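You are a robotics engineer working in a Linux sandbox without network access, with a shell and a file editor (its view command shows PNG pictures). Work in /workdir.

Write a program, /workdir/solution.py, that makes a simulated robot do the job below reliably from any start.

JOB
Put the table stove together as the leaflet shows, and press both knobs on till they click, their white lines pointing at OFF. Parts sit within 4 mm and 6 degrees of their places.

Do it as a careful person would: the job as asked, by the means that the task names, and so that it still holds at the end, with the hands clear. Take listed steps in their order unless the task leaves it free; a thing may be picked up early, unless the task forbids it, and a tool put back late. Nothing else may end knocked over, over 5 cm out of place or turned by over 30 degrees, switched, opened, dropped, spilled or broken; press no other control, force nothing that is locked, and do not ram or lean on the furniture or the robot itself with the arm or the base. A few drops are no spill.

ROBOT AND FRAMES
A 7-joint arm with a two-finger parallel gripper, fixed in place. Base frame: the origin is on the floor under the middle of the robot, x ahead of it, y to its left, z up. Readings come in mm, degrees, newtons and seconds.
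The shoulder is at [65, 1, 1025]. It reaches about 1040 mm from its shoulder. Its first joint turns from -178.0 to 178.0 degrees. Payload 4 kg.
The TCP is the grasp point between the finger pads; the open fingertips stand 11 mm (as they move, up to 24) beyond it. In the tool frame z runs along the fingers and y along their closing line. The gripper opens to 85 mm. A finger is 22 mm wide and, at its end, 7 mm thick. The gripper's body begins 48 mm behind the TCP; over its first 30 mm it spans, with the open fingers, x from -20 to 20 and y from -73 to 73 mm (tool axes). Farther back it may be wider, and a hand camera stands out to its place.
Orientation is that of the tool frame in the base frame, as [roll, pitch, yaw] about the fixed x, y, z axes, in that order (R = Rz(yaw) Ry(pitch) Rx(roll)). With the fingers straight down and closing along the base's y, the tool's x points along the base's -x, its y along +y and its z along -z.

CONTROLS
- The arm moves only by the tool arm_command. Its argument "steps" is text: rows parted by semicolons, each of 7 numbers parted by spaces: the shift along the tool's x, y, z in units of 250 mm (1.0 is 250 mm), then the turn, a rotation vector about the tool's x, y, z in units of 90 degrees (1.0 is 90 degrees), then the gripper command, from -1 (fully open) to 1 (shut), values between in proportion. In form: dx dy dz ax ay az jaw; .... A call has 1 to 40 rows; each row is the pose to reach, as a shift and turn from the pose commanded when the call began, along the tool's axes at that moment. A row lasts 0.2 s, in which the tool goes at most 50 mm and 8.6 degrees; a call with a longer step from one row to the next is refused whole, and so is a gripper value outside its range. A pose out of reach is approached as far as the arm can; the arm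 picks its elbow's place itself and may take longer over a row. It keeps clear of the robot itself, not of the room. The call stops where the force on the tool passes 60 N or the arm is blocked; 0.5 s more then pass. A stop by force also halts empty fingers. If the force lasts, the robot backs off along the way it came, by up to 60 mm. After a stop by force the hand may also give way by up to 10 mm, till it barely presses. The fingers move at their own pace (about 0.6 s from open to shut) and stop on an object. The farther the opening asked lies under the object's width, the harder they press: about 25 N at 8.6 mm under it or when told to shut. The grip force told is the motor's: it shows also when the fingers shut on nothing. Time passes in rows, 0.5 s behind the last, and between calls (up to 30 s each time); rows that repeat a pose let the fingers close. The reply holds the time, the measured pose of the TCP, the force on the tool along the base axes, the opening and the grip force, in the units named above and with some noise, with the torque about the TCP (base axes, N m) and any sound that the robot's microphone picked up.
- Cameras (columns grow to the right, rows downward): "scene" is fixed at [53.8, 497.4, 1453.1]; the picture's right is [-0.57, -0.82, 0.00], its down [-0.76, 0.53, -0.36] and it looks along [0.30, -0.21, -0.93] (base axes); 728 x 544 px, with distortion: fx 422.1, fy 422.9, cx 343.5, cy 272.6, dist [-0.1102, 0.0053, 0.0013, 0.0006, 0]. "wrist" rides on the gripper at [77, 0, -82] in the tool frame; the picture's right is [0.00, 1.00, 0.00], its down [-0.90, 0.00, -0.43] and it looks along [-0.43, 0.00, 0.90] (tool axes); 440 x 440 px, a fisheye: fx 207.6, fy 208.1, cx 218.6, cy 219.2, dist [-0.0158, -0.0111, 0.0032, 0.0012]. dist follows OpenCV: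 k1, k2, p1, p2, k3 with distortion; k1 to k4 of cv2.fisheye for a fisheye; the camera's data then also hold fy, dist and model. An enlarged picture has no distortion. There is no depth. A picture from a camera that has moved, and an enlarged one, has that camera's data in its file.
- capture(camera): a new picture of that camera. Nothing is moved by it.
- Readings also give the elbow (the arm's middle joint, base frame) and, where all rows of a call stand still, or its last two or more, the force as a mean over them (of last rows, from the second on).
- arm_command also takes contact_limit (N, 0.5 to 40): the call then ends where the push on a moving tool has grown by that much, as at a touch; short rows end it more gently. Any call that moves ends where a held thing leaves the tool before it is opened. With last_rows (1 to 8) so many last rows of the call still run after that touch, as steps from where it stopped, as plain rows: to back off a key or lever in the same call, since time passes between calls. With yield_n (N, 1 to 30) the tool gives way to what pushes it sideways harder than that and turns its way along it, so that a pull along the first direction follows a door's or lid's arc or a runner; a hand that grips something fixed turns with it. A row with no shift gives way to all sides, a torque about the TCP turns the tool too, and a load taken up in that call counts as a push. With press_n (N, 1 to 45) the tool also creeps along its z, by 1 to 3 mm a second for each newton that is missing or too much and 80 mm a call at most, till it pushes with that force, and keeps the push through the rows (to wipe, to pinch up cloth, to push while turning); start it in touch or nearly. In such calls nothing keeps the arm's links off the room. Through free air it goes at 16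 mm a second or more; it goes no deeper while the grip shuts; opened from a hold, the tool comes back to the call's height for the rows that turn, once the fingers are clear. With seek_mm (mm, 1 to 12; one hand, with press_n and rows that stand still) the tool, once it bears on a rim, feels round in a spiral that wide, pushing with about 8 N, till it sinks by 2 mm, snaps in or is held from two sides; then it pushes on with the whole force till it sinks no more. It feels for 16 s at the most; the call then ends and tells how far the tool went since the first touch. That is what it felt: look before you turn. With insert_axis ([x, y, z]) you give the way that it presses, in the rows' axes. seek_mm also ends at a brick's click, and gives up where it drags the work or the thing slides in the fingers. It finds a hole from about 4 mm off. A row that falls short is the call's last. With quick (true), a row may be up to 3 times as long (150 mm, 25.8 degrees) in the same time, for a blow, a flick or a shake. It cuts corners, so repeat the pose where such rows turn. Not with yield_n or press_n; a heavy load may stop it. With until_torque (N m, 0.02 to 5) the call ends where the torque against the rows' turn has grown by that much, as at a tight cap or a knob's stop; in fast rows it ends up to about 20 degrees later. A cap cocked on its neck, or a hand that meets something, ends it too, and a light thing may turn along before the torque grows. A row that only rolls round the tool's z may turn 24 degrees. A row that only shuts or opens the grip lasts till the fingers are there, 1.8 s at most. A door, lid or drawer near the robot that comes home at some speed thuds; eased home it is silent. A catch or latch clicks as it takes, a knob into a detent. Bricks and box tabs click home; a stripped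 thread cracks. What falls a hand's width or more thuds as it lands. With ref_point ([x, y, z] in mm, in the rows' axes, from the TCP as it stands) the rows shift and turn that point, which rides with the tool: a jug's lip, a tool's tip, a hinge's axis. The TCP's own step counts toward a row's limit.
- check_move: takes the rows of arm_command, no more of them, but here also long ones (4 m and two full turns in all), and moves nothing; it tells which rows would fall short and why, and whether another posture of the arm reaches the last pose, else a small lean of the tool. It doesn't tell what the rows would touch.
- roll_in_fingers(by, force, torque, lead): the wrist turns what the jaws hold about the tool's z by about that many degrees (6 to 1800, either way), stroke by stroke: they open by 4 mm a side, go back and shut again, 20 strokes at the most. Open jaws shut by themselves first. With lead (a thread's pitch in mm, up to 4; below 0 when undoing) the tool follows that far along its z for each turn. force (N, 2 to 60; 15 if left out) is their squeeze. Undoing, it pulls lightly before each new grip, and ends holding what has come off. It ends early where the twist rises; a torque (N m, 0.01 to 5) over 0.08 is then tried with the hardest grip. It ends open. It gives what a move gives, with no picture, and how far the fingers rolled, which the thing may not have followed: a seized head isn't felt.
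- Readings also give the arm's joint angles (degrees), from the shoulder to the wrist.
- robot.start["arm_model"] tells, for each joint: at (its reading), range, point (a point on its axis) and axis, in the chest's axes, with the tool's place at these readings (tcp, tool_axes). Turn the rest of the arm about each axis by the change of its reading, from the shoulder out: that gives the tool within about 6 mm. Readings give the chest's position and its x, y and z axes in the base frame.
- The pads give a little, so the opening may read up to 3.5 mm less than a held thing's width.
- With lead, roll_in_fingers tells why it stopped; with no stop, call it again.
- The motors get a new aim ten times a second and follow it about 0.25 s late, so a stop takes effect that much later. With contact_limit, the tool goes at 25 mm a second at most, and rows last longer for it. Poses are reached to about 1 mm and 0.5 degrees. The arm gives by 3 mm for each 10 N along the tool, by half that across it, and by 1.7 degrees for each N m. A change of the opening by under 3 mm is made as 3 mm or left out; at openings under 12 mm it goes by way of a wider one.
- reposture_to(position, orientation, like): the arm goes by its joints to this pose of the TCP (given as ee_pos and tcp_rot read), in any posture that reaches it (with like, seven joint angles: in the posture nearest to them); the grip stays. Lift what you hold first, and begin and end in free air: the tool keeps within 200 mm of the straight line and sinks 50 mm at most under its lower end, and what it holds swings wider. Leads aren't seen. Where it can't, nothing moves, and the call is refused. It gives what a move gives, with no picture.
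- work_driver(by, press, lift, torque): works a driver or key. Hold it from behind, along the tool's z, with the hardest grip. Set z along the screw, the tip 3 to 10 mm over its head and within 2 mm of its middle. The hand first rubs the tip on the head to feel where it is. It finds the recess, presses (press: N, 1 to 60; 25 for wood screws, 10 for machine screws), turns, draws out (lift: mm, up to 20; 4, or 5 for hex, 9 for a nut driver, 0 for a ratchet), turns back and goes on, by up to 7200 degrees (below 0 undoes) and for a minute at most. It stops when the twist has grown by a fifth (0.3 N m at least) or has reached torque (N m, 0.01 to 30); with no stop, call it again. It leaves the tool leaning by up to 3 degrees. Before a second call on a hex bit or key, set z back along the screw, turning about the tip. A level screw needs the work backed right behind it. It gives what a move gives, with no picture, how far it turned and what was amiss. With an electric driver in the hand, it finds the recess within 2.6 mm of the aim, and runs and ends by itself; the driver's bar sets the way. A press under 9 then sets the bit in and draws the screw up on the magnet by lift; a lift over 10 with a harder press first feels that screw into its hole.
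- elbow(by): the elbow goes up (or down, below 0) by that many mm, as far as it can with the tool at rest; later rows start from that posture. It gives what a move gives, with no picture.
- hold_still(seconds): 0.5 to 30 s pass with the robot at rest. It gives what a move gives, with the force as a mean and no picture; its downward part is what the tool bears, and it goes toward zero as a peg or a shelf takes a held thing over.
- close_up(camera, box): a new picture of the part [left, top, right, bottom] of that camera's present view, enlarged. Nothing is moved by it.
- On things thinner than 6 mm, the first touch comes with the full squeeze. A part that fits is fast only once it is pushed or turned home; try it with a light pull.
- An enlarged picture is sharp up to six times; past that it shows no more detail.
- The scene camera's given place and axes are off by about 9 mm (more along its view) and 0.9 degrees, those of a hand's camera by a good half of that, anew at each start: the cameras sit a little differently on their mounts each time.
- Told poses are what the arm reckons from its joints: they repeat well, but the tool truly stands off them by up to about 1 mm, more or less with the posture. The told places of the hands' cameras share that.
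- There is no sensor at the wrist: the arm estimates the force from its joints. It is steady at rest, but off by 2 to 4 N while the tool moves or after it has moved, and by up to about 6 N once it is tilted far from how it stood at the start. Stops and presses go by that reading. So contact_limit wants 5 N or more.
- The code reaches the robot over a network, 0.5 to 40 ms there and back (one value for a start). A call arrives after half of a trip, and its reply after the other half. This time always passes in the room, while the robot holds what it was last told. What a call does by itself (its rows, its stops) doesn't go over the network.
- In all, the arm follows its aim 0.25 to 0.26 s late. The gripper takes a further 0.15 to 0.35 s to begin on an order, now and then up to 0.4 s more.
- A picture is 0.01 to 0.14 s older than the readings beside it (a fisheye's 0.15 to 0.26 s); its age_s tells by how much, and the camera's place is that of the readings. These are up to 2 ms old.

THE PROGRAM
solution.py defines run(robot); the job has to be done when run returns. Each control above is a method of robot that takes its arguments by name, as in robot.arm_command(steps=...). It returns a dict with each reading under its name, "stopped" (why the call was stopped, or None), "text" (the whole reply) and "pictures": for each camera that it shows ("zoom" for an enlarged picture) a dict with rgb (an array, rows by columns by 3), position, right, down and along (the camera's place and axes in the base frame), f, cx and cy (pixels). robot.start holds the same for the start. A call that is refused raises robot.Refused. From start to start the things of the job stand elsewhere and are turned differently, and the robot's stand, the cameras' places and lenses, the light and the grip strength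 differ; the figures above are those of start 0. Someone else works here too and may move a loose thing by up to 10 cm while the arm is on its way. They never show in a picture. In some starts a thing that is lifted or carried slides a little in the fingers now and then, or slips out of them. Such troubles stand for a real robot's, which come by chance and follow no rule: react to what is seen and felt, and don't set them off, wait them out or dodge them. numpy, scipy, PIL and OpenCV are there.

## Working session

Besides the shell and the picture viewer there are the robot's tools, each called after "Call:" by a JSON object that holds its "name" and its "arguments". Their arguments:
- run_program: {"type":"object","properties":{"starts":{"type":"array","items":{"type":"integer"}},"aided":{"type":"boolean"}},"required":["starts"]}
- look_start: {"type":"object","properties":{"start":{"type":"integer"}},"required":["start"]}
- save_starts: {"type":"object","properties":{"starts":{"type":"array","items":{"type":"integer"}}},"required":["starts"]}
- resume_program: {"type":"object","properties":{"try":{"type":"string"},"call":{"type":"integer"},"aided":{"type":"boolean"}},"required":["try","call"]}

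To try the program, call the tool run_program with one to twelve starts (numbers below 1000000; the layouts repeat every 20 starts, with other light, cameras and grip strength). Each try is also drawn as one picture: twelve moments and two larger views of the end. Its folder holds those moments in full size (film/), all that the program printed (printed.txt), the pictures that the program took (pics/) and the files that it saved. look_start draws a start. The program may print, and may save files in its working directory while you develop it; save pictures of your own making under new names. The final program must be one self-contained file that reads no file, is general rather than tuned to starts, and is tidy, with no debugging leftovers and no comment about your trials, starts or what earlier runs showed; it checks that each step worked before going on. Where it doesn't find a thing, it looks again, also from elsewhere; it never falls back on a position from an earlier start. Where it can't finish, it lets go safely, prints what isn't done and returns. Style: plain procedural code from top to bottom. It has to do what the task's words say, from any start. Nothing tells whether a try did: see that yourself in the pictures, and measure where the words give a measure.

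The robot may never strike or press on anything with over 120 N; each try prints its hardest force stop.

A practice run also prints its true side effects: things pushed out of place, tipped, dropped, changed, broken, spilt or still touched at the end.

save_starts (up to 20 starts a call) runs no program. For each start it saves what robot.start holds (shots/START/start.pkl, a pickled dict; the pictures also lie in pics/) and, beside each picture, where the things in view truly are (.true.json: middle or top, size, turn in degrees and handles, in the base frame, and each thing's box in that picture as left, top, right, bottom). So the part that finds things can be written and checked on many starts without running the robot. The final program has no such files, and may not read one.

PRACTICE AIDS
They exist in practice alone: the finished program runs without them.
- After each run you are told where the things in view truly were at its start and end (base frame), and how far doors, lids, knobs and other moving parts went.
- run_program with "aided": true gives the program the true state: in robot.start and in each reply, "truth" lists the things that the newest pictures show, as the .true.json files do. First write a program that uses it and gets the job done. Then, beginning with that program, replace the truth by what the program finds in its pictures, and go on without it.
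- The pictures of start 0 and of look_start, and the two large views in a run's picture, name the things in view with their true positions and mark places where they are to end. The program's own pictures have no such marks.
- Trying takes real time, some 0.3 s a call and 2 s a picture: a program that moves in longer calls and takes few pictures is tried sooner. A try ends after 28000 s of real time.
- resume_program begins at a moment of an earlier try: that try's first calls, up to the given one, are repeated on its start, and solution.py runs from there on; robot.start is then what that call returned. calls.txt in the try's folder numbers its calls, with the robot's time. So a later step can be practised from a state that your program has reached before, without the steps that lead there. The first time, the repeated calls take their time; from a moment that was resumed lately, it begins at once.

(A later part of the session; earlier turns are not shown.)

```bash
cd /workdir && ./rep.sh 017 | head -80; echo; cat runs/017_start110/log.txt | tail -80
```

```text
== runs/017_start100 [434 p103] END 513.9 cpu 26
  offsets 0.4 0.6 0.6 0.6 0.2 0.4 0.7 0.8 0.8 0.4 0.2
== runs/017_start101 [440 p103] END 496.8 cpu 26
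  repostures 2
  offsets 0.7 0.3 0.0 0.7 0.6 0.4 0.2 0.6 0.8 0.4 0.4
== runs/017_start102 [475 p113] END 550.2 cpu 32
31:  [109 p36] put_back  -> None 
32: [109 p36] take  -> False 
85: [224 p62] take  -> False 
  repostures 2
  hold large cup p50 [ 0.7 -0.2  2.3] [0.2 4.3 0. ] 0.99
  offsets 1.2 0.9 0.7 1.4 1.2 1.3 1.1 0.2 0.2 0.4 0.1
== runs/017_start103 [464 p110] END 527.5 cpu 28
60: [170 p50] take  -> False 
  hold cap p80 [-1.7  0.   1.6] [ 0.2  0.6 -0. ] 0.98
  offsets 0.6 0.3 0.7 0.4 1.0 0.4 0.4 1.5 0.8 0.5 0.4
== runs/017_start104 [448 p103] END 519.0 cpu 26
  offsets 0.5 0.5 0.4 0.4 0.4 0.3 0.2 1.2 0.5 0.5 0.3
== runs/017_start105 [460 p102] END 535.2 cpu 27
  hold knob p93 [-2.3 -1.6  0.1] [-0.3  0.2 -0.1] 0.96
  offsets 1.3 0.4 0.6 0.2 0.7 0.3 0.4 0.4 1.0 0.3 0.2
== runs/017_start106 [480 p117] END 546.8 cpu 30
60: [170 p50] take  -> False 
87:  [230 p65] STOP stopped in row 6: the held thing left the tool; the commanded pose is now the measured one  [350.1 384.6 887.6] [-1.1 -0.6  0.5] 4
88: [230 p65] set_in_place  -> False 
  offsets 1.3 1.1 0.2 0.6 0.4 0.4 0.3 0.7 1.9 0.5 0.3
== runs/017_start107 [450 p103] END 529.0 cpu 26
  hold tray p31 [-2.1 -0.3  6.8] [-0.2 -2.2 -0. ] 0.92
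  hold large cup p45 [-0.7  0.2  2.9] [0.1 1.  0. ] 0.93
  hold support p87 [-2.3  1.1  0. ] [ 0.4 -0.7  0.3] 0.68
  hold knob p94 [-0.1 -1.2  2.7] [ 0.4  2.3 -0.1] 0.92
  offsets 1.2 0.5 0.3 0.1 1.0 0.5 0.5 1.2 2.8 0.2 0.1
== runs/017_start108 [470 p110] END 522.6 cpu 28
168: [417 p99] take  -> False 
  repostures 2
  offsets 0.5 0.6 1.1 0.4 0.9 0.4 0.6 1.4 0.7 0.4 0.4
== runs/017_start109 [480 p112] END 542.2 cpu 29
95:  [252 p67] STOP stopped in row 4: the held thing left the tool; the commanded pose is now the measured one  [845.3 270.3 850.8] [-0.2 -0.8 -0.9] 0
96: [252 p67] set_in_place  -> False 
  hold support p94 None [ 0.2 -2.1  0.1] 0.69
  lower knob 4.39
  hold knob p104 [-1.6  0.   2.2] [ 0.3 -4.1  0.1] 0.98
  offsets 0.4 0.6 0.2 0.3 0.5 0.5 0.8 1.4 1.9 0.4 0.6
== runs/017_start110 [463 p159] END 529.4 cpu 56
30: [106 p36] take  -> False 
102:  [266 p72] STOP stopped in row 6: the held thing left the tool; the commanded pose is now the measured one : thud
104: [266 p72] set_in_place  -> False 
129:  [328 p85] STOP stopped in row 6: the held thing left the tool; the commanded pose is now the measured one  [170.7 407.7 892.1] [-2.8  0.4  1.5] 
130: [328 p85] set_in_place  -> False 
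208:[461 p159] fit_part  -> False 
  repostures 2
  lower tray 3.45
  hold tray p46 [-0.3  0.3  3.8] [ 0.1 -0.3 -0. ] 0.92
  offsets 1.1 0.7 0.3 0.4 0.6 0.5
== runs/017_start111 [452 p103] END 513.5 cpu 26
  offsets 1.1 1.0 0.3 0.3 0.7 0.5 0.4 0.8 1.1 0.5 0.3

 [328 p85] set_in_place  -> False 
  [334 p87] measure (cap [210.  419.4 740.3]y0.0t0.0 3) -> ([209.2 417.9 740.3]y0.0t0.0 0.00) 
  [335 p88] measure (cap [244.  297.9 740.3]y0.0t0.0 3) -> ([243.1 297.4 740.3]y0.0t0.0 0.34) 
  [336 p89] measure (cap [189.  339.4 740.3]y0.0t0.0 3) -> ([191.7 336.8 740.3]y0.0t0.0 0.38) 
 [336 p89] look_around  -> None support[148, 835]0.69 support[681, 216]0.66 knob[190, 341]0.80 knob[249, 292]0.71
  [340 p91] measure (cap [315.1 598.3 810.3]y0.0t0.0 3) -> ([314.1 596.3 810.3]y0.0t0.0 0.00) 
  [341 p92] measure (cap [ 67.1 854.8 740.3]y0.0t0.0 3) -> ([ 70.1 853.2 740.3]y0.0t0.0 0.28) 
 [341 p92] look_around  -> None support[149, 835]0.68 support[681, 216]0.66 knob[190, 341]0.80 knob[249, 292]0.71
  [345 p94] measure (cap [206.  423.  740.3]y0.0t0.0 3) -> ([206.9 420.9 740.3]y0.0t0.0 0.00) 
  [346 p95] measure (cap [126.  748.5 740.3]y0.0t0.0 3) -> ([124.7 745.8 740.3]y0.0t0.0 0.00) 
 [346 p95] look_around  -> None support[149, 835]0.68 support[681, 216]0.66 knob[190, 341]0.80 knob[249, 292]0.71
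  [350 p97] measure (cap [210.7 418.7 740.3]y0.0t0.0 3) -> ([210.7 416.6 740.3]y0.0t0.0 0.00) 
  [351 p98] measure (cap [250.7 291.2 740.3]y0.0t0.0 3) -> ([252.3 289.9 740.3]y0.0t0.0 0.39) 
  [352 p99] measure (cap [193.7 335.2 740.3]y0.0t0.0 3) -> ([195.1 335.1 740.3]y0.0t0.0 0.31) 
 [352 p99] look_around  -> None support[149, 835]0.68 support[681, 216]0.66 knob[191, 340]0.80 knob[249, 291]0.79
 [355 p100] look_around  -> None support[149, 835]0.68 support[681, 219]0.65 knob[191, 340]0.80 knob[249, 291]0.79
 [358 p101] look_around  -> None support[682, 220]0.74 support[149, 835]0.68 knob[191, 340]0.80 knob[249, 291]0.79
  [362 p103] measure (cap [276.6 640.5 810.3]y0.0t0.0 3) -> ([276.7 641.1 810.3]y0.0t0.0 0.00) 
  [363 p104] measure (cap [474.6 442.  810.3]y0.0t0.0 3) -> ([477.6 442.3 810.3]y0.0t0.0 0.20) 
 [363 p104] look_around  -> None support[682, 220]0.74 support[149, 835]0.68 knob[191, 340]0.80 knob[249, 291]0.79
  [367 p106] measure (cap [207.8 419.9 740.3]y0.0t0.0 3) -> ([207.7 418.7 740.3]y0.0t0.0 0.00) 
  [368 p107] measure (cap [182.3 340.4 740.3]y0.0t0.0 3) -> ([180.9 340.4 740.3]y0.0t0.0 0.38) 
  [369 p108] measure (cap [239.8 296.4 740.3]y0.0t0.0 3) -> ([237.4 294.  740.3]y0.0t0.0 0.00) 
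 [369 p108] look_around  -> None support[682, 220]0.74 support[149, 835]0.68 knob[191, 339]0.65 knob[250, 292]0.63
  [373 p110] measure (cap [196.2 332.  740.3]y0.0t0.0 3) -> ([198.1 329.1 740.3]y0.0t0.0 0.31) 
  [374 p111] measure (cap [120.7 309.  740.3]y0.0t0.0 3) -> ([121.3 308.9 740.3]y0.0t0.0 0.59) 
  [375 p112] measure (cap [247.7 285.5 740.3]y0.0t0.0 3) -> ([247.7 283.  740.3]y0.0t0.0 0.00) 
 [375 p112] look_around  -> None support[682, 220]0.74 support[149, 835]0.68 cap[121, 309]0.89 knob[250, 291]0.72 knob[191, 339]0.67
 [375 p112] plan_grip  -> (79.35 0 69.56) 
 [379 p113] look_around  -> None support[682, 220]0.74 support[149, 835]0.68 cap[208, 418]0.77 knob[190, 340]0.67 knob[250, 291]0.55
 [380 p114] measure (cap [121.3 308.9 740.3]y0.0t0.0 12) -> ([109.3 296.  739.8]y-0.2t7.7 0.56) 
 [380 p114] plan_grip  -> (49.35 3 69.56) 
 [385 p115] look_around  -> None support[682, 220]0.74 support[149, 835]0.68 knob[190, 341]0.72 cap[212, 422]0.71 knob[250, 291]0.55
 [386 p116] measure (cap [208.2 418.1 740.3]y0.0t0.0 12) -> ([210.9 419.5 736.4]y0.0t1.9 0.00) 
  [391 p118] measure (cap [211.  420.2 740.3]y0.0t0.0 3) -> ([209.8 417.8 740.3]y0.0t0.0 0.00) 
  [392 p119] measure (cap [249.  296.7 740.3]y0.0t0.0 3) -> ([245.8 298.  740.3]y0.0t0.0 0.00) 
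  [393 p120] measure (cap [191.5 347.2 740.3]y0.0t0.0 3) -> ([191.2 345.3 740.3]y0.0t0.0 0.34) 
 [393 p120] look_around  -> None support[682, 220]0.74 support[149, 835]0.68 knob[190, 340]0.81 knob[249, 293]0.74
  [397 p122] measure (cap [314.5 598.7 810.3]y0.0t0.0 3) -> ([313.8 596.9 810.3]y0.0t0.0 0.00) 
  [398 p123] measure (cap [ 67.  855.2 740.3]y0.0t0.0 3) -> ([ 69.9 853.4 740.3]y0.0t0.0 0.36) 
 [398 p123] look_around  -> None support[682, 220]0.74 support[149, 835]0.69 knob[190, 340]0.81 knob[249, 293]0.74
  [402 p125] measure (cap [205.4 423.9 740.3]y0.0t0.0 3) -> ([206.8 421.3 740.3]y0.0t0.0 0.00) 
 [402 p125] look_around  -> None support[682, 220]0.74 support[149, 835]0.69 knob[190, 340]0.81 knob[249, 293]0.74
  [406 p127] measure (cap [211.1 418.4 740.3]y0.0t0.0 3) -> ([210.8 416.6 740.3]y0.0t0.0 0.00) 
  [407 p128] measure (cap [251.1 291.4 740.3]y0.0t0.0 3) -> ([252.8 293.4 740.3]y0.0t0.0 0.44) 
  [408 p129] measure (cap [192.6 335.4 740.3]y0.0t0.0 3) -> ([194.6 333.6 740.3]y0.0t0.0 0.27) 
 [408 p129] look_around  -> None support[682, 220]0.74 support[149, 835]0.69 knob[190, 340]0.80 knob[249, 291]0.79
  [412 p131] measure (cap [723.3 177.  740.3]y0.0t0.0 3) -> ([726.9 177.  740.3]y0.0t0.0 0.47) 
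  [413 p132] measure (cap [653.8 -69.5 740.3]y0.0t0.0 3) -> ([656.  -68.4 740.3]y0.0t0.0 0.00) 
 [413 p132] look_around  -> None support[149, 835]0.69 support[682, 219]0.65 knob[190, 340]0.80 knob[249, 291]0.79
 [416 p133] look_around  -> None support[682, 219]0.73 support[149, 835]0.69 knob[190, 340]0.80 knob[249, 291]0.79
  [420 p135] measure (cap [277.1 640.6 810.3]y0.0t0.0 3) -> ([277.3 641.4 810.3]y0.0t0.0 0.00) 
  [421 p136] measure (cap [475.6 442.1 810.3]y0.0t0.0 3) -> ([477.7 441.1 810.3]y0.0t0.0 0.27) 
 [421 p136] look_around  -> None support[682, 219]0.73 support[149, 835]0.69 knob[190, 340]0.80 knob[249, 291]0.79
  [425 p138] measure (cap [208.1 420.1 740.3]y0.0t0.0 3) -> ([207.7 418.5 740.3]y0.0t0.0 0.00) 
  [426 p139] measure (cap [182.6 339.1 740.3]y0.0t0.0 3) -> ([181.  340.5 740.3]y0.0t0.0 0.31) 
  [427 p140] measure (cap [239.1 295.6 740.3]y0.0t0.0 3) -> ([238.7 292.5 740.3]y0.0t0.0 0.41) 
 [427 p140] look_around  -> None support[682, 219]0.73 support[149, 835]0.69 knob[192, 341]0.67 knob[249, 293]0.63
  [431 p142] measure (cap [195.1 331.6 740.3]y0.0t0.0 3) -> ([198.7 329.3 740.3]y0.0t0.0 0.30) 
  [432 p143] measure (cap [120.6 308.1 740.3]y0.0t0.0 3) -> ([122.  306.9 740.3]y0.0t0.0 0.58) 
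  [433 p144] measure (cap [247.1 285.1 740.3]y0.0t0.0 3) -> ([247.4 285.4 740.3]y0.0t0.0 0.00) 
 [433 p144] look_around  -> None support[682, 219]0.73 support[149, 835]0.69 knob[250, 292]0.70 knob[191, 339]0.68
  [437 p146] measure (cap [210.9 418.  740.3]y0.0t0.0 3) -> ([211.8 417.4 740.3]y0.0t0.0 0.00) 
  [438 p147] measure (cap [249.9 295.  740.3]y0.0t0.0 3) -> ([253.7 291.4 740.3]y0.0t0.0 0.53) 
  [439 p148] measure (cap [192.4 343.5 740.3]y0.0t0.0 3) -> ([189.8 343.3 740.3]y0.0t0.0 0.00) 
 [439 p148] look_around  -> None support[682, 219]0.73 support[149, 835]0.69 knob[189, 339]0.78 knob[249, 291]0.74
  [444 p150] measure (cap [208.1 422.7 740.3]y0.0t0.0 3) -> ([208.  420.9 740.3]y0.0t0.0 0.00) 
  [445 p151] measure (cap [184.6 346.2 740.3]y0.0t0.0 3) -> ([180.6 345.  740.3]y0.0t0.0 0.58) 
 [445 p151] look_around  -> None support[682, 219]0.73 support[149, 835]0.69 knob[189, 339]0.78 knob[249, 291]0.74
  [449 p153] measure (cap [257.1 287.5 740.3]y0.0t0.0 3) -> ([260.2 285.4 740.3]y0.0t0.0 0.50) 
  [450 p154] measure (cap [484.6 388.  810.3]y0.0t0.0 3) -> ([480.3 387.7 810.3]y0.0t0.0 0.00) 
  [451 p155] measure (cap [205.6 192.  740.3]y0.0t0.0 3) -> ([206.3 192.2 740.3]y0.0t0.0 0.00) 
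 [451 p155] look_around  -> None support[149, 835]0.69 support[680, 217]0.68 knob[189, 339]0.78 knob[249, 291]0.74
 [453 p155] move_by_joints ([ 292.   408.3 1016.8]) -> None [48.1, 18.0, -18.4, 92.3, 9.4, 61.2, -19.5]
  [457 p157] measure (cap [313.5 578.  810.3]y0.0t0.0 3) -> ([312.6 576.3 810.3]y0.0t0.0 0.00) 
  [458 p158] measure (cap [269.  623.  810.3]y0.0t0.0 3) -> ([269.7 621.6 810.3]y0.0t0.0 0.27) 
 [458 p158] look_around  -> None support[149, 835]0.69 support[680, 217]0.68 knob[189, 339]0.78 knob[249, 291]0.74
 [461 p159] look_around  -> None support[149, 835]0.69 support[680, 217]0.68 knob[189, 339]0.78 knob[249, 291]0.74
[461 p159] fit_part  -> False 
[463 p159] END 529.4 cpu 56
```

```bash
cd /workdir && cat src/a_motion.py src/b_shapes.py
```

```text
import cv2
import numpy as np
from scipy.optimize import least_squares
from scipy.spatial.transform import Rotation

UP = np.array([0.0, 0.0, 1.0])
WRIST_BACK = 310.0            # from the TCP back to the middle of the wrist
UPPER_ARM, FOREARM = 421.0, 314.0
REACH = (270.0, 712.0)        # comfortable distances from the shoulder to the wrist

state = {}                    # the hand, the camera's mount, the stove and the loose things, as last seen


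# ---------------------------------------------------------------- geometry

def unit(angle):
    return np.array([np.cos(np.radians(angle)), np.sin(np.radians(angle)), 0.0])


def wrap(angle, period=360.0):
    return (angle + period / 2) % period - period / 2


def angle_of(v):
    return np.degrees(np.arctan2(v[1], v[0]))


def turn(vector):
    return Rotation.from_rotvec(vector, degrees=True).as_matrix()


def spin(angle):
    return turn(UP * angle)


def level(axes):
    """The same axes, set upright by the shortest turn."""
    return turn(np.degrees(np.cross(axes[:, 2], UP))) @ axes


def outward(p):
    return angle_of(p - state["shoulder"])


def hand_axes(heading, lean):
    """Tool axes with the camera on the side of `heading` and the fingers leaning that way."""
    z = unit(heading) * np.sin(np.radians(lean)) - UP * np.cos(np.radians(lean))
    x = unit(heading) * np.cos(np.radians(lean)) + UP * np.sin(np.radians(lean))
    return np.column_stack([x, np.cross(z, x), z])


def heading_of(axes):
    return angle_of(np.cross(UP, axes[:, 1]))


def tip_length(gap):
    """How far the fingertips stand beyond the TCP at this opening."""
    return np.sqrt(57.15 ** 2 - (gap / 2 - 4.9) ** 2) - 32.9


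def out_of_reach(p, axes):
    """By how much a pose is too far, too near, or sets the upper arm upright, where the elbow may swing round."""
    wrist = p - WRIST_BACK * axes[:, 2] - state["shoulder"]
    span = np.linalg.norm(wrist)
    bend = np.arccos(np.clip((UPPER_ARM ** 2 + span ** 2 - FOREARM ** 2) / (2 * UPPER_ARM * span), -1, 1))
    slant = np.degrees(np.arccos(wrist[2] / span) - bend)
    return max(0.0, REACH[0] - span, span - REACH[1]) + 3 * max(0.0, 9 - slant)


# ---------------------------------------------------------------- moving

def note(reply):
    """Keep the readings of a reply."""
    state["p"] = np.array(reply["ee_pos"], float)
    state["R"] = Rotation.from_euler("xyz", reply["tcp_rot"], degrees=True).as_matrix()
    state["gap"] = reply["finger_gap"]
    state["force"] = np.array(reply["ft_force"], float)
    state["joints"] = reply["joint angles"]
    state["clicked"] |= any(sound in reply.get("text", "").partition("heard")[2] for sound in ("snap", "click"))
    return reply


def send(robot, poses, **options):
    """Run through poses (position, axes), taken relative to the hand's measured pose."""
    p, R = state["p"], state["R"]
    rows = [[*(R.T @ (q - p) / 250), *(Rotation.from_matrix(R.T @ Q).as_rotvec(degrees=True) / 90), state["jaw"]]
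            for q, Q in poses]
    steps = "; ".join(" ".join(f"{v:.6f}" for v in row) for row in rows)
    return note(robot.arm_command(steps=steps, **options))


def move(robot, p, axes=None, step=40.0, **options):
    """Go straight to a pose, turning the way round that the wrist allows. Returns why it stopped, or None."""
    axes = state["R"] if axes is None else axes
    for _ in range(8):
        p0, R0 = state["p"], state["R"]
        twist0 = state["joints"][6] + wrap(heading_of(R0) - outward(p0) - state["joints"][6])
        twist1 = twist0 + wrap(heading_of(axes) - outward(p) - twist0)
        if abs(twist1) > max(186, abs(twist0) + 8):
            twist1 = wrap(twist1)
        swing = twist1 - twist0 + wrap(outward(p) - outward(p0))
        tilt = Rotation.from_matrix(R0.T @ spin(-swing) @ axes).as_rotvec(degrees=True)
        n = int(max(1, np.ceil(np.linalg.norm(p - p0) / step), np.ceil((abs(swing) + np.linalg.norm(tilt)) / 7.5)))
        poses = [(p0 + (p - p0) * s, spin(swing * s) @ R0 @ turn(tilt * s)) for s in np.arange(1, n + 1) / n]
        rows = 20 if abs(swing) > 120 else 40
        stopped = send(robot, poses[:rows], **options)["stopped"]
        if not stopped and np.linalg.norm(state["p"] - poses[:rows][-1][0]) > 6:
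            stopped = "the arm falls short"
        if stopped or n <= rows:
            return stopped
    return "the hand does not get there"


def settle(robot, p, axes, within=0.35):
    """Trim away what the arm has fallen short of a pose close by."""
    for _ in range(3):
        off = Rotation.from_matrix(state["R"].T @ axes).magnitude()
        if np.linalg.norm(p - state["p"]) < within and np.degrees(off) < 0.35:
            break
        stopped = move(robot, p, axes)
        if stopped:
            return stopped
    return None


def move_by_joints(robot, p, axes):
    """Go to a pose in free air, ending in the arm's plain posture with the elbow up."""
    angles = Rotation.from_matrix(axes).as_euler("xyz", degrees=True)
    plain = [outward(p), 25, 0, 70, 0, 85, wrap(heading_of(axes) - outward(p))]
    note(robot.reposture_to(position=p.tolist(), orientation=angles.tolist(), like=[float(q) for q in plain]))


def set_gap(robot, gap, wait=True):
    state["jaw"] = float(np.clip(1 - 2 * gap / 85, -1, 1))
    if wait:
        send(robot, [(state["p"], state["R"])] * 4)


def rest(robot):
    note(robot.hold_still(seconds=0.5))


# ---------------------------------------------------------------- shapes of the things, as edges seen from above
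# An edge point has up to four places; the one that forms the outline from the camera is used. Its normal points
# away from the material, and its sign tells whether the picture gets brighter (+1) or darker (-1) that way.

def edge(base, normal, profile, sign):
    profile = np.array(list(profile) + [profile[-1]] * (4 - len(profile)), float)
    places = base[:, None] + normal[:, None] * profile[None, :, :1] + UP * profile[None, :, 1:]
    return places, normal, np.full(len(base), sign)


def circle(profile, sign=0, count=40, at=(0, 0)):
    """A round outline from (radius, height) pairs; negative radii make it the outline of a hole."""
    normal = np.array([unit(a) for a in np.arange(count) * 360 / count])
    return edge(np.tile([*at, 0.0], (count, 1)), normal, profile, sign)


def line(facing, offset, span, heights, sign, count):
    """A straight edge that faces a direction, `offset` from the middle and reaching over `span` to its left."""
    base = np.outer(np.linspace(*span, count), unit(facing + 90))
    return edge(base, np.tile(unit(facing), (count, 1)), [(offset, z) for z in heights], sign)


def shape(channel, *edges):
    places, normals, signs = (np.concatenate(part) for part in zip(*edges))
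    return {"channel": channel, "places": places, "normals": normals, "signs": signs}


def cup_shape(r):
    return shape("pale", circle([(8.85, 24.5)], 1, 48), circle([(r - 5.1, 31.15)], 0, 32),
                 circle([(r - 4.1, 32.15)], 0, 32), circle([(r, 31.6)], 0, 32))


def head_shape(r):
    ports = [circle([(0.72, 17)], 1, 4, unit(a)[:2] * (r - 3.4)) for a in range(0, 360, 10)]
    return shape("red", circle([(r, 14.8)], 0, 48), *ports)


def support_arm(a):
    return [line(a + 90, 2.4, (-86, -45), (56, 63.3), 1, 8), line(a - 90, 2.4, (45, 86), (56, 63.3), 1, 8),
            line(a, 89.9, (-1, 1), (63.3,), 1, 3), line(a + 180, -42, (-1, 1), (56, 63.3), 1, 3)]


SUPPORT_RING = [circle([(79.6, 0), (79.6, 6)], 1, 48), circle([(-72.6, 0), (-72.6, 6)], 1, 48)]
KNOB_SKIRT = circle([(19.9, -0.3), (19.9, 2.9)], 1, 48)
KNOB_LINE = [line(90, 1.4, (-15, -4), (26.1,), -1, 10), line(-90, 1.4, (4, 15), (26.1,), -1, 10),
             line(0, 16.25, (-0.6, 0.6), (26.1,), -1, 6), line(180, -2.8, (-0.6, 0.6), (26.1,), -1, 6)]
SHAPES = {
    "tray": shape("pale", circle([(69.9, 12.5)], 0, 48), circle([(68.3, 12.1)], 0, 48), circle([(62.8, 2.1)], 0, 48),
                  circle([(24.5, 11.9)], 0, 24), circle([(21, 12.3)], 0, 24)),
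    "large cup": cup_shape(29.5),
    "small cup": cup_shape(23.5),
    "large head": head_shape(29.5),
    "small head": head_shape(23.5),
    "cap": shape("red", circle([(14, 7.6), (14, 16.7)], 1, 64)),
    "support": shape("red", SUPPORT_RING[0], *[e for a in (0, 90, 180, 270) for e in support_arm(a)]),
    "knob": shape("red", KNOB_SKIRT, *KNOB_LINE),
}
FROM_AFAR = {
    "support": shape("red", *SUPPORT_RING),
    "tray": shape("pale", circle([(69.2, 12.3)], 0, 40), circle([(62.8, 2.1)], 0, 40), circle([(22.5, 12)], 0, 16)),
    "large head": shape("brass", circle([(29.5, 14.8)], -1, 32), circle([(-10, 18)], -1, 8)),
    "small head": shape("brass", circle([(23.5, 14.8)], -1, 32)),
    "large cup": shape("pale", circle([(8.85, 24.5)], 1, 24), circle([(24.9, 31.5)], 0, 24), circle([(29.5, 31.6)], 0, 16)),
    "small cup": shape("pale", circle([(8.85, 24.5)], 1, 24), circle([(18.9, 31.5)], 0, 24), circle([(23.5, 31.6)], 0, 16)),
    "knob": shape("red", circle([(19.9, 0), (19.9, 2.9)], 1, 32)),
    "cap": shape("red", circle([(14, 7.6), (14, 16.7)], 1, 32)),
}

# The stove's frame lies in the middle of its top; x runs to the small burner and y from the knobs to OFF.
STOVE_HALF = np.array([260.0, 135.0])
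STOVE_HEIGHT = 70.0
LARGE_BURNER, SMALL_BURNER = (-135.0, 29.7), (135.0, 29.7)
PANEL, LEFT_SPINDLE, RIGHT_SPINDLE = (0.0, -95.3), (-45.0, -95.3), (45.0, -95.3)


def dots(*spindles):
    return shape("pale", *[circle([(r, 0.2)], -1, 16, (x + dx, dy))
                           for x in spindles for r, dx, dy in ((4.95, -31.2, 1.95), (3.05, 0, -29.0))])


SHAPES["panel"] = dots(-45, 45)
SHAPES["dots"] = dots(0)
SHAPES["large tube"] = shape("pale", circle([(19, 13.8)], -1, 32), circle([(-15.5, 12.8)], -1, 32))
SHAPES["small tube"] = shape("pale", circle([(19, 13.8)], -1, 32), circle([(-12.4, 12.8)], -1, 32))
MARKS = [("panel", PANEL), ("large tube", LARGE_BURNER), ("small tube", SMALL_BURNER)]
STOVE_POSTS = [(LARGE_BURNER, 14, 19), (SMALL_BURNER, 14, 19), (LEFT_SPINDLE, 14, 3), (RIGHT_SPINDLE, 14, 3),
               ((270, 80), -25, 14)]
RED_LENGTH = 499.0
WORK_HEIGHT = 800.0

SIZES = {"tray": (70, 12.5), "large cup": (29.5, 32), "small cup": (23.5, 32), "large head": (29.5, 19),
         "small head": (23.5, 19), "cap": (14, 19), "support": (90, 64), "knob": (20, 26),
         "panel": (82, 0), "dots": (36, 0), "large tube": (19, 14), "small tube": (19, 14)}
TURNS = {"large head": np.arange(0, 10, 1.5), "small head": np.arange(0, 10, 1.5), "support": np.arange(0, 90, 1.5),
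         "knob": np.arange(0, 360, 4)}
GRIPS = {"tray": (48, 3.5), "large cup": (59, 17), "small cup": (47, 17), "large head": (59, 7), "small head": (47, 7),
         "cap": (28, 9), "support": (5, 48), "knob": (12, 11)}
SEATS = {"tray": (0, 14), "large cup": (2, 12), "small cup": (2, 12), "large head": (28, 7), "small head": (28, 7),
         "cap": (39, 9), "support": (0, 13), "knob": (1, 13)}
GOES_ON = {"tray": ("tube", 0), "large cup": ("tube", 0), "small cup": ("tube", 0), "large head": ("large cup", 2),
           "small head": ("small cup", 2), "cap": ("large head", 28), "support": ("tray", 0), "knob": ("dots", 0)}
OPENING = 15.0
SEATED = 2.8
SURVEY = [(-360, -10), (-330, -235), (0, -235), (330, -235), (360, -10)]
STEPS = [("tray", LARGE_BURNER), ("tray", SMALL_BURNER), ("large cup", LARGE_BURNER), ("small cup", SMALL_BURNER),
         ("large head", LARGE_BURNER), ("small head", SMALL_BURNER), ("cap", LARGE_BURNER),
         ("support", LARGE_BURNER), ("support", SMALL_BURNER), ("knob", LEFT_SPINDLE), ("knob", RIGHT_SPINDLE)]
```

```bash
cd /workdir && cat src/c_vision.py src/d_look.py
```

```text
# ---------------------------------------------------------------- cameras

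def project(cam, points):
    d = points - cam["position"]
    x, y, z = d @ cam["right"], d @ cam["down"], d @ cam["along"]
    if cam.get("model") == "fisheye":
        r = np.hypot(x, y) + 1e-9
        t = np.arctan2(r, z)
        scale = t * np.polyval([*cam["dist"][::-1], 1], t * t) / r
    else:
        scale = 1 / np.maximum(z, 1e-3)
        if cam.get("model") == "radial":
            r2 = (x * x + y * y) * scale ** 2
            scale = scale * np.where(r2 < 2.5, 1 + cam["dist"][0] * r2 + cam["dist"][1] * r2 * r2, 1e3)
    return np.stack([cam["cx"] + cam["f"] * x * scale, cam["cy"] + cam.get("fy", cam["f"]) * y * scale], -1)


def mounted(told, mount):
    """A hand camera's data, corrected by the shift and turn of its mount."""
    axes = np.column_stack([told["right"], told["down"], told["along"]])
    right, down, along = (axes @ turn(mount[3:])).T
    return {**told, "position": told["position"] + axes @ mount[:3], "right": right, "down": down, "along": along}


def hand_view(picture):
    """A picture of the hand camera, with the pose of the hand that took it."""
    axes = np.column_stack([picture["right"], picture["down"], picture["along"]]) @ state["camera axes"].T
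    hand = picture["position"] - axes @ state["camera at"]
    return {**mounted(picture, state["mount"]), "told": picture, "hand": (hand, axes), "gap": state["gap"], "slopes": {}}


def sample(image, uv):
    uv = np.clip(uv, -9, 9000).astype(np.float32)
    flat = uv.reshape(len(uv), -1, 2)
    return cv2.remap(image, flat[..., 0], flat[..., 1], cv2.INTER_LINEAR).reshape(uv.shape[:-1] + image.shape[2:])


def slopes(view, channel, blur):
    """Gradient of one colour channel, scaled so that a step of 10 percent gives about 1."""
    if (channel, blur) not in view["slopes"]:
        r, g, b = cv2.GaussianBlur(view["rgb"].astype(np.float32), (0, 0), 0.6).transpose(2, 0, 1) + 25
        image = {"red": np.log(r), "pale": np.log(g + b), "brass": np.log(g / b)}[channel]
        image = cv2.GaussianBlur(image, (0, 0), blur) * 25 * float(np.hypot(blur, 1.1))
        view["slopes"][channel, blur] = np.dstack(np.gradient(image)[::-1])
    return view["slopes"][channel, blur]


def behind_hand(view, points):
    """Which points the fingers or the gripper hide from the hand camera."""
    p, R = view["hand"]
    eye, points = (view["position"] - p) @ R, (points - p) @ R
    tip, half = tip_length(view["gap"]), view["gap"] / 2
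    z = np.linspace(-60, tip + 0.5, 40)
    share = (z - eye[2]) / np.maximum(points[:, 2:] - eye[2], 1)
    x, y = (abs(eye[k] + share * (points[:, k:k + 1] - eye[k])) for k in (0, 1))
    finger = (x < 12.5) & (y > half - 1) & (y < half + 9 + 0.5 * (tip - z))
    linkage = (z < tip - 38) & (x < 20) & (y > half * (z + 42) / 30 - 4) & (y < half + 36)
    return ((finger | linkage) & (share < 1.03)).any(1)


def behind_stove(view, points):
    """Which points the stove's body hides."""
    p, R = state["stove"]
    eye, points = (view["position"] - p) @ R, (points - p) @ R
    crossing = eye + (points - eye) * eye[2] / np.maximum(eye[2] - points[:, 2:], 1)
    return (points[:, 2] < -10) & (abs(crossing[:, :2]) < STOVE_HALF + 1).all(1)


# ---------------------------------------------------------------- matching a shape to a picture

def outline(view, model, pose):
    """The model's edge points in sight: their places on the thing, normals in the picture, signs, pixels per mm."""
    p, R = pose
    places, normals = model["places"], model["normals"]
    sight = (view["position"] - p) @ R - places[:, 0]
    skew = (normals * sight).sum(1) / np.maximum(sight[:, 2], 1)
    pick = ((places * normals[:, None]).sum(2) - places[..., 2] * skew[:, None]).argmax(1)
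    local = places[np.arange(len(pick)), pick]
    points = p + local @ R.T
    uv = project(view, points)
    along = project(view, points + np.cross(UP, normals) @ R.T) - uv
    across = along[:, ::-1] * [-1, 1] / (np.linalg.norm(along, axis=1)[:, None] + 1e-9)
    seen = (uv > 3).all(1) & (uv < np.array(view["rgb"].shape[1::-1]) - 4).all(1)
    seen &= ~behind_hand(view, points) & ~behind_stove(view, points)
    return local[seen], across[seen], model["signs"][seen], view["f"] / np.linalg.norm(p - view["position"])


def agreement(slope, across, signs):
    """From about 0 to 1: how well gradients bear out an edge with this normal and sign."""
    normal = slope[..., 0] * across[..., 0] + slope[..., 1] * across[..., 1]
    tangent = abs(slope[..., 0] * across[..., 1] - slope[..., 1] * across[..., 0])
    strength = np.where(signs == 0, abs(normal), normal * signs)
    return np.maximum(strength - tangent, -0.3 * abs(normal)) / (abs(normal) + tangent + 0.7)


def scan(view, model, pose, shifts, step):
    """The model's score at a pose shifted by each of `shifts`, which lie `step` mm apart."""
    local, across, signs, scale = outline(view, model, pose)
    if len(local) < 0.3 * len(model["signs"]):
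        return np.zeros(len(shifts))
    blur = max(0.75, round(2 * step * scale) / 4)
    uv = project(view, pose[0] + shifts[:, None] + local @ pose[1].T)
    score = agreement(sample(slopes(view, model["channel"], blur), uv), across, signs).sum(1)
    return score / max(len(local), 0.6 * len(model["signs"]))


def grid(reach, step):
    x, y = np.meshgrid(*[np.arange(-reach, reach + step / 2, step)] * 2)
    return np.column_stack([x.ravel(), y.ravel(), np.zeros(x.size)])


def best_of(view, model, poses, shifts, step):
    """The best of some poses, each shifted in every given way."""
    scores = np.array([scan(view, model, pose, shifts, step) for pose in poses]) - 0.002 * np.linalg.norm(shifts, axis=1)
    i, j = np.unravel_index(scores.argmax(), scores.shape)
    return poses[i][0] + shifts[j], poses[i][1]


def search(view, model, pose, reach, step=1.0, depths=(0,), turns=(0,)):
    """The best pose within `reach` mm to the sides, at some depths along the line of sight and some turns."""
    sight = (pose[0] - view["position"]) / np.linalg.norm(pose[0] - view["position"])
    poses = [(pose[0] + depth * sight, spin(a) @ pose[1]) for depth in depths for a in turns]
    return best_of(view, model, poses, grid(reach, step), step)


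def match(view, model, pose, reach):
    """Find each edge point in the picture within `reach` mm: its place on the thing, pixel, normal, and if found."""
    local, across, signs, scale = outline(view, model, pose)
    if len(local) == 0:
        return local, across, across, signs > 0, scale
    reach = max(reach * scale, 1.5)
    offsets = np.arange(-reach - 1, reach + 1.01, 0.25)
    uv = project(view, pose[0] + local @ pose[1].T)
    slope = sample(slopes(view, model["channel"], 1.0), uv[:, None] + offsets[:, None] * across[:, None])
    normal = (slope * across[:, None]).sum(2)
    strength = cv2.blur(np.where(signs[:, None] == 0, abs(normal), normal * signs[:, None]), (3, 1))
    peak = (strength > np.roll(strength, 1, 1)) & (strength >= np.roll(strength, -1, 1)) & (abs(offsets) <= reach)
    merit = peak * agreement(slope, across[:, None], signs[:, None]) * (1 - 0.4 * (offsets / reach) ** 2)
    best = merit.argmax(1)
    return local, uv + offsets[best, None] * across, across, merit.max(1) > 0.2, scale


def misfit(cam, pose, local, uv, across, scale):
    return ((project(cam, pose[0] + local @ pose[1].T) - uv) * across).sum(1) / scale


def refine(view, model, pose, slack, frame=np.eye(3)):
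    """Fit a pose to the edges, shifting and turning it along the axes of `frame` by about `slack` (mm and degrees).
    Returns the pose and the share of the edge points that were found in place."""
    def posed(x):
        d = x * np.array(slack)
        return pose[0] + frame @ d[:3], turn(frame @ d[3:]) @ pose[1]

    x = np.zeros(6)
    for reach in (2.0, 1.2, 0.7):
        local, uv, across, found, scale = match(view, model, posed(x), reach)
        if found.sum() < 8:
            return pose, 0.0
        data = local[found], uv[found], across[found], scale
        x = least_squares(lambda x: np.r_[misfit(view, posed(x), *data), 0.5 * x], x, loss="soft_l1", f_scale=0.2).x
    found = match(view, model, posed(x), 0.6)[3]
    return posed(x), found.sum() / max(len(found), 0.3 * len(model["signs"]))


def evenly_dark(view, pose):
    """Whether the cap's top is black all over, which tells it from holes and shadows."""
    ring = np.array([unit(a) for a in range(0, 360, 20)])
    top, around = (sample(view["rgb"], project(view, pose[0] + points @ pose[1].T))[:, 0]
                   for points in (np.vstack([ring * r + UP * 18 for r in (3, 7, 11)]), ring * 19 + UP * 12))
    low, middle, high = np.percentile(top, (10, 50, 90))
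    return high < 3 * low and middle < 0.75 * np.median(around)


def fit_in_hand(view, kind, pose):
    """Fit a held part, which has most likely stayed as it was but may have slid or swung between the pads."""
    (p, R), (hand, axes), model = pose, view["hand"], SHAPES[kind]
    sight = (p - view["position"]) / np.linalg.norm(p - view["position"])
    frame = np.column_stack([np.cross(axes[:, 1], sight), axes[:, 1], sight])
    pads = hand + axes[:, 2] * (tip_length(view["gap"]) - 6)
    swing, yaw = (0 if kind == "cap" else 12), (3 if kind in TURNS else 0)

    def guess(angle, depth, reach):
        shifts, swung = grid(reach, 0.7), turn(axes[:, 1] * angle)
        poses = [(pads + swung @ (p - pads) + sight * depth, swung @ R @ spin(a)) for a in {-yaw, 0, yaw}]
        return best_of(view, model, poses, shifts[abs(shifts[:, 1]) < 2.2] @ frame.T, 0.7)

    def merit(pose):
        change = np.linalg.norm(pose[0] - p) + np.degrees(np.linalg.norm(pose[1][:, 2] - R[:, 2]))
        return scan(view, model, pose, np.zeros((1, 3)), 0.3)[0] - 0.007 * change

    same = refine(view, model, guess(0, 0, 2.1), (2, 2, 0.1, 0.1, 0.1, yaw), frame)
    guesses = sorted((guess(a, depth, 7) for a in range(-swing, swing + 1, 3) for depth in range(-6, 7, 3)), key=merit)
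    fits = [refine(view, model, pose, (3, 2, 3, 1, 1 + swing / 4, yaw), frame) for pose in guesses[-4:] + [same[0]]]
    return max([same] + fits, key=lambda fit: merit(fit[0]))


# ---------------------------------------------------------------- looking

def look(robot, at=None, radius=0.0):
    """A picture of the hand camera: the whole of it, or an enlargement of a ball round a point."""
    if at is not None:
        axes = state["R"] @ state["camera axes"]
        lens = mounted({**state["lens"], "position": state["p"] + state["R"] @ state["camera at"],
                        **dict(zip(("right", "down", "along"), axes.T))}, state["mount"])
        sides = np.cross(at - lens["position"], axes.T[:2])
        sides *= radius / np.linalg.norm(sides, axis=1)[:, None]
        uv = project(lens, at + np.vstack([sides, -sides]))
        middle, half = (uv.min(0) + uv.max(0)) / 2, max(37, np.ptp(uv, axis=0).max() / 2)
        size = np.array(lens["rgb"].shape[1::-1])
        if np.linalg.norm(middle - size / 2) + half < 0.55 * size[0] and half < 0.36 * size[0]:
            box = [int(v) for v in (*np.maximum(middle - half, 0), *np.minimum(middle + half, size))]
            return hand_view(robot.close_up(camera="wrist", box=box)["pictures"]["zoom"])
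    return hand_view(robot.capture(camera="wrist")["pictures"]["wrist"])


def look_at(robot, kind, pose, margin=6.0):
    radius, height = SIZES[kind]
    return look(robot, pose[0] + pose[1][:, 2] * height / 2, np.hypot(radius, height / 2) + margin)


def viewpoint(at, distance, heading, lean):
    """The hand's pose for its camera to look at a point, leaning as near to `lean` as the arm's reach allows."""
    def pose(lean):
        axes = hand_axes(heading, lean)
        return at - axes @ (distance * state["camera axes"][:, 2] + state["camera at"]), axes

    return pose(min(range(-10, 50, 5), key=lambda a: abs(a - lean) + out_of_reach(*pose(a))))


def travel(robot, p, axes):
    """Take the empty hand to a pose over the top of everything that can stand on the stove."""
    z = state["stove"][0][2] + 120
    if abs(state["joints"][2]) > 65:
        move(robot, np.array([*state["p"][:2], max(state["p"][2], z + 50)]))
        move_by_joints(robot, *viewpoint(beside_stove(0, -60, 300), 0, state["away"], 10))
    stopped = state["p"][2] < z - 5 and move(robot, np.array([*state["p"][:2], z]))
    stopped = stopped or move(robot, np.array([*p[:2], max(z, p[2])]), axes)
    if not stopped and p[2] < z:
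        move(robot, p, axes, step=25)
    rest(robot)


def face(robot, at, distance, heading, lean):
    travel(robot, *viewpoint(at, distance, heading, lean))


def measure(robot, kind, pose, reach, turns=None, free=True):
    """Find a thing within `reach` mm of a pose; unless it is `free`, it stands upright at that height.
    Returns its pose and the share of its edges found."""
    view = look_at(robot, kind, pose, reach)
    turns = TURNS.get(kind, (0,)) if turns is None else turns
    if kind in FROM_AFAR and reach > 10:
        pose, reach = search(view, FROM_AFAR[kind], pose, reach, 1.5), 2.1
    pose = search(view, SHAPES[kind], pose, reach, 0.7, (-3, 0, 3) if free else (0,), turns)
    pose, quality = refine(view, SHAPES[kind], pose, (4, 4, *((2, 2.5, 2.5) if free else (0.1, 0, 0)), 3 * (kind in TURNS)))
    return pose, quality * (kind != "cap" or evenly_dark(view, pose))


# ---------------------------------------------------------------- the stove and the camera's mount

def on_stove(at, z=0.0, yaw=0.0):
    p, R = state["stove"]
    return p + R @ np.array([*at, z]), R @ spin(yaw)


def seat_of(kind, at):
    return on_stove(at, SEATS[kind][0], {"support": 45, "knob": 90}.get(kind, 0))


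def set_stove(p, yaw):
    """Keep the stove's pose, and the direction square to it that leads away from the robot."""
    state["stove"] = p, spin(yaw)
    state["away"] = outward(p) + wrap(yaw + 90 - outward(p), 180)


def table_height():
    return state["stove"][0][2] - STOVE_HEIGHT


def beside_stove(right, away, z):
    return state["stove"][0] + unit(state["away"] - 90) * right + unit(state["away"]) * away + UP * z


def red_patch(view, z):
    """The largest red patch that a picture shows at this height: its middle, direction, length and width."""
    points = UP * z + grid(1100, 4)
    side = int(np.sqrt(len(points)))
    sight = points - view["position"]
    r, g, b = sample(view["rgb"], project(view, points).reshape(side, side, 2)).reshape(-1, 3).T + 5.0
    red = (r > 1.5 * g) & (g < 1.3 * b) & (sight @ view["along"] > 0.45 * np.linalg.norm(sight, axis=1))
    brush = cv2.getStructuringElement(cv2.MORPH_ELLIPSE, (11, 11))
    count, labels = cv2.connectedComponents(cv2.morphologyEx(red.astype(np.uint8).reshape(side, side), cv2.MORPH_OPEN, brush))
    if count < 2:
        return None
    largest = labels.ravel() == 1 + np.bincount(labels.ravel())[1:].argmax()
    middle, size, angle = cv2.minAreaRect(points[largest, :2].astype(np.float32))
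    return np.array([*middle, z]), angle + 90 * (size[1] > size[0]), max(size) + 4, min(size) + 4


def see_stove(robot):
    """From above the stove, take its pose from its red top, and tell its front by the white dots round the spindles."""
    view = look(robot)
    patch = red_patch(view, state["stove"][0][2])
    if patch is None:
        return False
    middle, yaw, length, width = patch
    whole = 1.7 < length / width < 2.0 and 0.7 < length / RED_LENGTH < 1.4
    middle = view["position"] + (middle - view["position"]) * (RED_LENGTH / length if whole else 1)
    for way in (yaw, yaw + 180):
        set_stove(middle, way)
        view = look_at(robot, "panel", on_stove(PANEL), 25)
        pose = search(view, SHAPES["panel"], on_stove(PANEL), 25, 1.5, (-16, -8, 0, 8, 16), (-2, 0, 2))
        (p, R), quality = refine(view, SHAPES["panel"], pose, (5, 5, 10, 0, 0, 3))
        if whole and quality > 0.7:
            set_stove(p - R @ np.array([*PANEL, 0]), angle_of(R[:, 0]))
            return True
    return False


def find_stove(robot):
    """Go where the scene camera, or else the hand camera, shows a large red patch, and make sure of it."""
    for bearing in (None, None, 45, 0, 90, -45):
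        if bearing is None:
            view = robot.capture(camera="scene")["pictures"]["scene"]
        else:
            move_by_joints(robot, state["shoulder"] + unit(bearing) * 550 + UP * 50, hand_axes(bearing, 20))
            rest(robot)
            view = look(robot)
        patch = red_patch(view, WORK_HEIGHT)
        if patch is None or patch[2] < 200:
            continue
        set_stove(*patch[:2])
        for right, away in ((0, -15), (0, -15), (70, 15), (-70, -45)):
            pose = viewpoint(np.array([*beside_stove(right, away, 0)[:2], WORK_HEIGHT + 345]), 0, state["away"], 12)
            if out_of_reach(*pose) > 10:
                break
            move_by_joints(robot, *pose)
            rest(robot)
            if see_stove(robot):
                return True
    return False


def check_stove(robot):
    """See whether the stove still stands where it did, and if it has been moved, take its new pose."""
    p, R = state["stove"]
    face(robot, beside_stove(0, -15, 335), 0, state["away"], 12)
    if not see_stove(robot) or np.linalg.norm(state["stove"][0] - p) + 200 * np.linalg.norm(state["stove"][1] - R) < 12:
        set_stove(p, angle_of(R[:, 0]))
    else:
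        set_stove(np.array([*state["stove"][0][:2], p[2]]), angle_of(state["stove"][1][:, 0]))


def calibrate(robot):
    """Look at the stove's dots and tubes from all round, and solve for the stove's pose and the camera's mount."""
    guess = np.r_[state["mount"], state["stove"][0], angle_of(state["stove"][1][:, 0])]
    sightings = []

    def residuals(x):
        errors = [misfit(mounted(told, x[:6]), (x[6:9], spin(x[9])), *edges) * 6 / np.sqrt(len(edges[0]))
                  for told, edges in sightings]
        return np.concatenate(errors + [(x - guess) / (6, 6, 6, 0.7, 0.7, 0.7, 20, 20, 20, 5)])

    for twist, lean, back, distance in ((0, 25, 60, 230), (0, 45, 0, 260), (0, -5, 150, 200), (-90, 10, 110, 200),
                                        (90, 10, 110, 200), (165, 0, 130, 220)):
        face(robot, beside_stove(0, -back, 0), distance, state["away"] + twist, lean)
        for kind, at in MARKS:
            view = look_at(robot, kind, on_stove(at), 14)
            pose = search(view, SHAPES[kind], on_stove(at), 18, 1.0, range(-18, 19, 6))
            pose, quality = refine(view, SHAPES[kind], pose, (5, 5, 5, 0, 0, 3 * (kind == "panel")))
            if quality > 0.75:
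                local, uv, across, found, scale = match(view, SHAPES[kind], pose, 0.6)
                sightings.append((view["told"], (local[found] + [*at, 0], uv[found], across[found], scale)))
        solution = least_squares(residuals, guess)
        while np.sum(solution.fun ** 2) > 36 * len(sightings) + 40:
            ends = np.cumsum([0] + [len(edges[0]) for _, edges in sightings])
            sightings.pop(int(np.argmax([np.sum(solution.fun[a:b] ** 2) for a, b in zip(ends, ends[1:])])))
            solution = least_squares(residuals, guess)
        state["mount"] = solution.x[:6]
        set_stove(solution.x[6:9], solution.x[9])
    return len(sightings) >= 9


# ---------------------------------------------------------------- the loose parts

def apart(a, b):
    return np.linalg.norm((a["pose"][0] - b["pose"][0])[:2]) > 0.8 * (SIZES[a["kind"]][0] + SIZES[b["kind"]][0])


def in_sight(view, thing, reach):
    """Whether a thing lies within `reach` of the point under the camera, with little of it hidden."""
    model = FROM_AFAR[thing["kind"]]
    near = np.linalg.norm((thing["pose"][0] - view["position"])[:2]) < reach
    return near and len(outline(view, model, thing["pose"])[0]) > 0.75 * len(model["signs"])


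def distinct(things):
    """Of things that overlap, the likeliest. Large ones count for more, since their rings resemble small ones."""
    kept = []
    for thing in sorted(things, key=lambda thing: -thing["score"] - SIZES[thing["kind"]][0] / 300):
        if all(apart(thing, other) for other in kept):
            kept.append(thing)
    return kept


def candidates(view, reach, sought):
    """The best place for each kind on each tile of the table under the camera; for the kind `sought`, of the stove too."""
    below = np.array([*view["position"][:2], table_height()])
    taken = [on_stove(at)[0] for at in (LARGE_BURNER, SMALL_BURNER, LEFT_SPINDLE, RIGHT_SPINDLE)]
    found = []
    for tile in below + grid(reach + 25, 50):
        if np.linalg.norm(tile - below) > reach + 45:
            continue
        tries = [(kind, tile) for kind in FROM_AFAR]
        if sought and (abs((tile - state["stove"][0]) @ state["stove"][1])[:2] < STOVE_HALF).all():
            tries.append((sought, tile + UP * STOVE_HEIGHT))
        for kind, p in tries:
            for span, step in ((25, 2.5), (3, 1.0)):
                scores = scan(view, FROM_AFAR[kind], (p, np.eye(3)), grid(span, step), step)
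                p = p + grid(span, step)[scores.argmax()]
                if scores.max() < 0.25:
                    break
            if scores.max() > 0.3 and np.linalg.norm(p - taken, axis=1).min() > 15:
                found.append({"kind": kind, "pose": (p, np.eye(3)), "score": scores.max()})
    return found


def look_around(robot, sought=None):
    """Bring the list of loose parts up to date with what lies under the camera. Whatever resembles the kind `sought`
    is judged by an enlarged picture."""
    view = look(robot)
    reach = 0.85 * (view["position"][2] - table_height())
    found = candidates(view, reach, sought)
    seen = [thing for thing in distinct(thing for thing in found if thing["score"] > 0.47)
            if thing["kind"] != sought and in_sight(view, thing, reach)]
    for thing in seen:
        if thing["kind"] in ("support", "knob"):
            thing["pose"] = search(view, SHAPES[thing["kind"]], thing["pose"], 2, 2.0, turns=TURNS[thing["kind"]][::2])
    for thing in distinct(thing for thing in found if thing["kind"] == sought and in_sight(view, thing, reach))[:3]:
        pose, quality = measure(robot, sought, thing["pose"], 3, free=False)
        if quality > 0.58:
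            seen.append({"kind": sought, "pose": pose, "score": 0.3 + quality})
    state["loose"] = distinct(seen + [thing for thing in state["loose"] if not in_sight(view, thing, reach - 15)])


def look_down(robot, at, twist=0, sought=None):
    face(robot, np.array([*at[:2], table_height() + 310]), 0, state["away"] + twist, 15)
    look_around(robot, sought)


def known(kind):
    return sorted((thing for thing in state["loose"] if thing["kind"] == kind), key=lambda thing: -thing["score"])


def seek_part(robot, kind, last):
    """Look for a part until one is known: round where it was last, all over the table, then from other sides."""
    spots = [] if last is None else [(last - unit(state["away"]) * 50, 0)]
    spots += [(beside_stove(*at, 0), 0) for at in SURVEY + [(0, -40)]]
    spots += [(beside_stove(right, away, 0), twist) for right, away, twist in
              ((-180, -310, 0), (180, -310, 0), (0, -200, 90), (-300, -200, -70), (300, -200, 70), (-340, 90, -30), (340, 90, 30))]
    for spot, twist in spots:
        if known(kind):
            break
        look_down(robot, spot, twist, kind)
    return known(kind)
```

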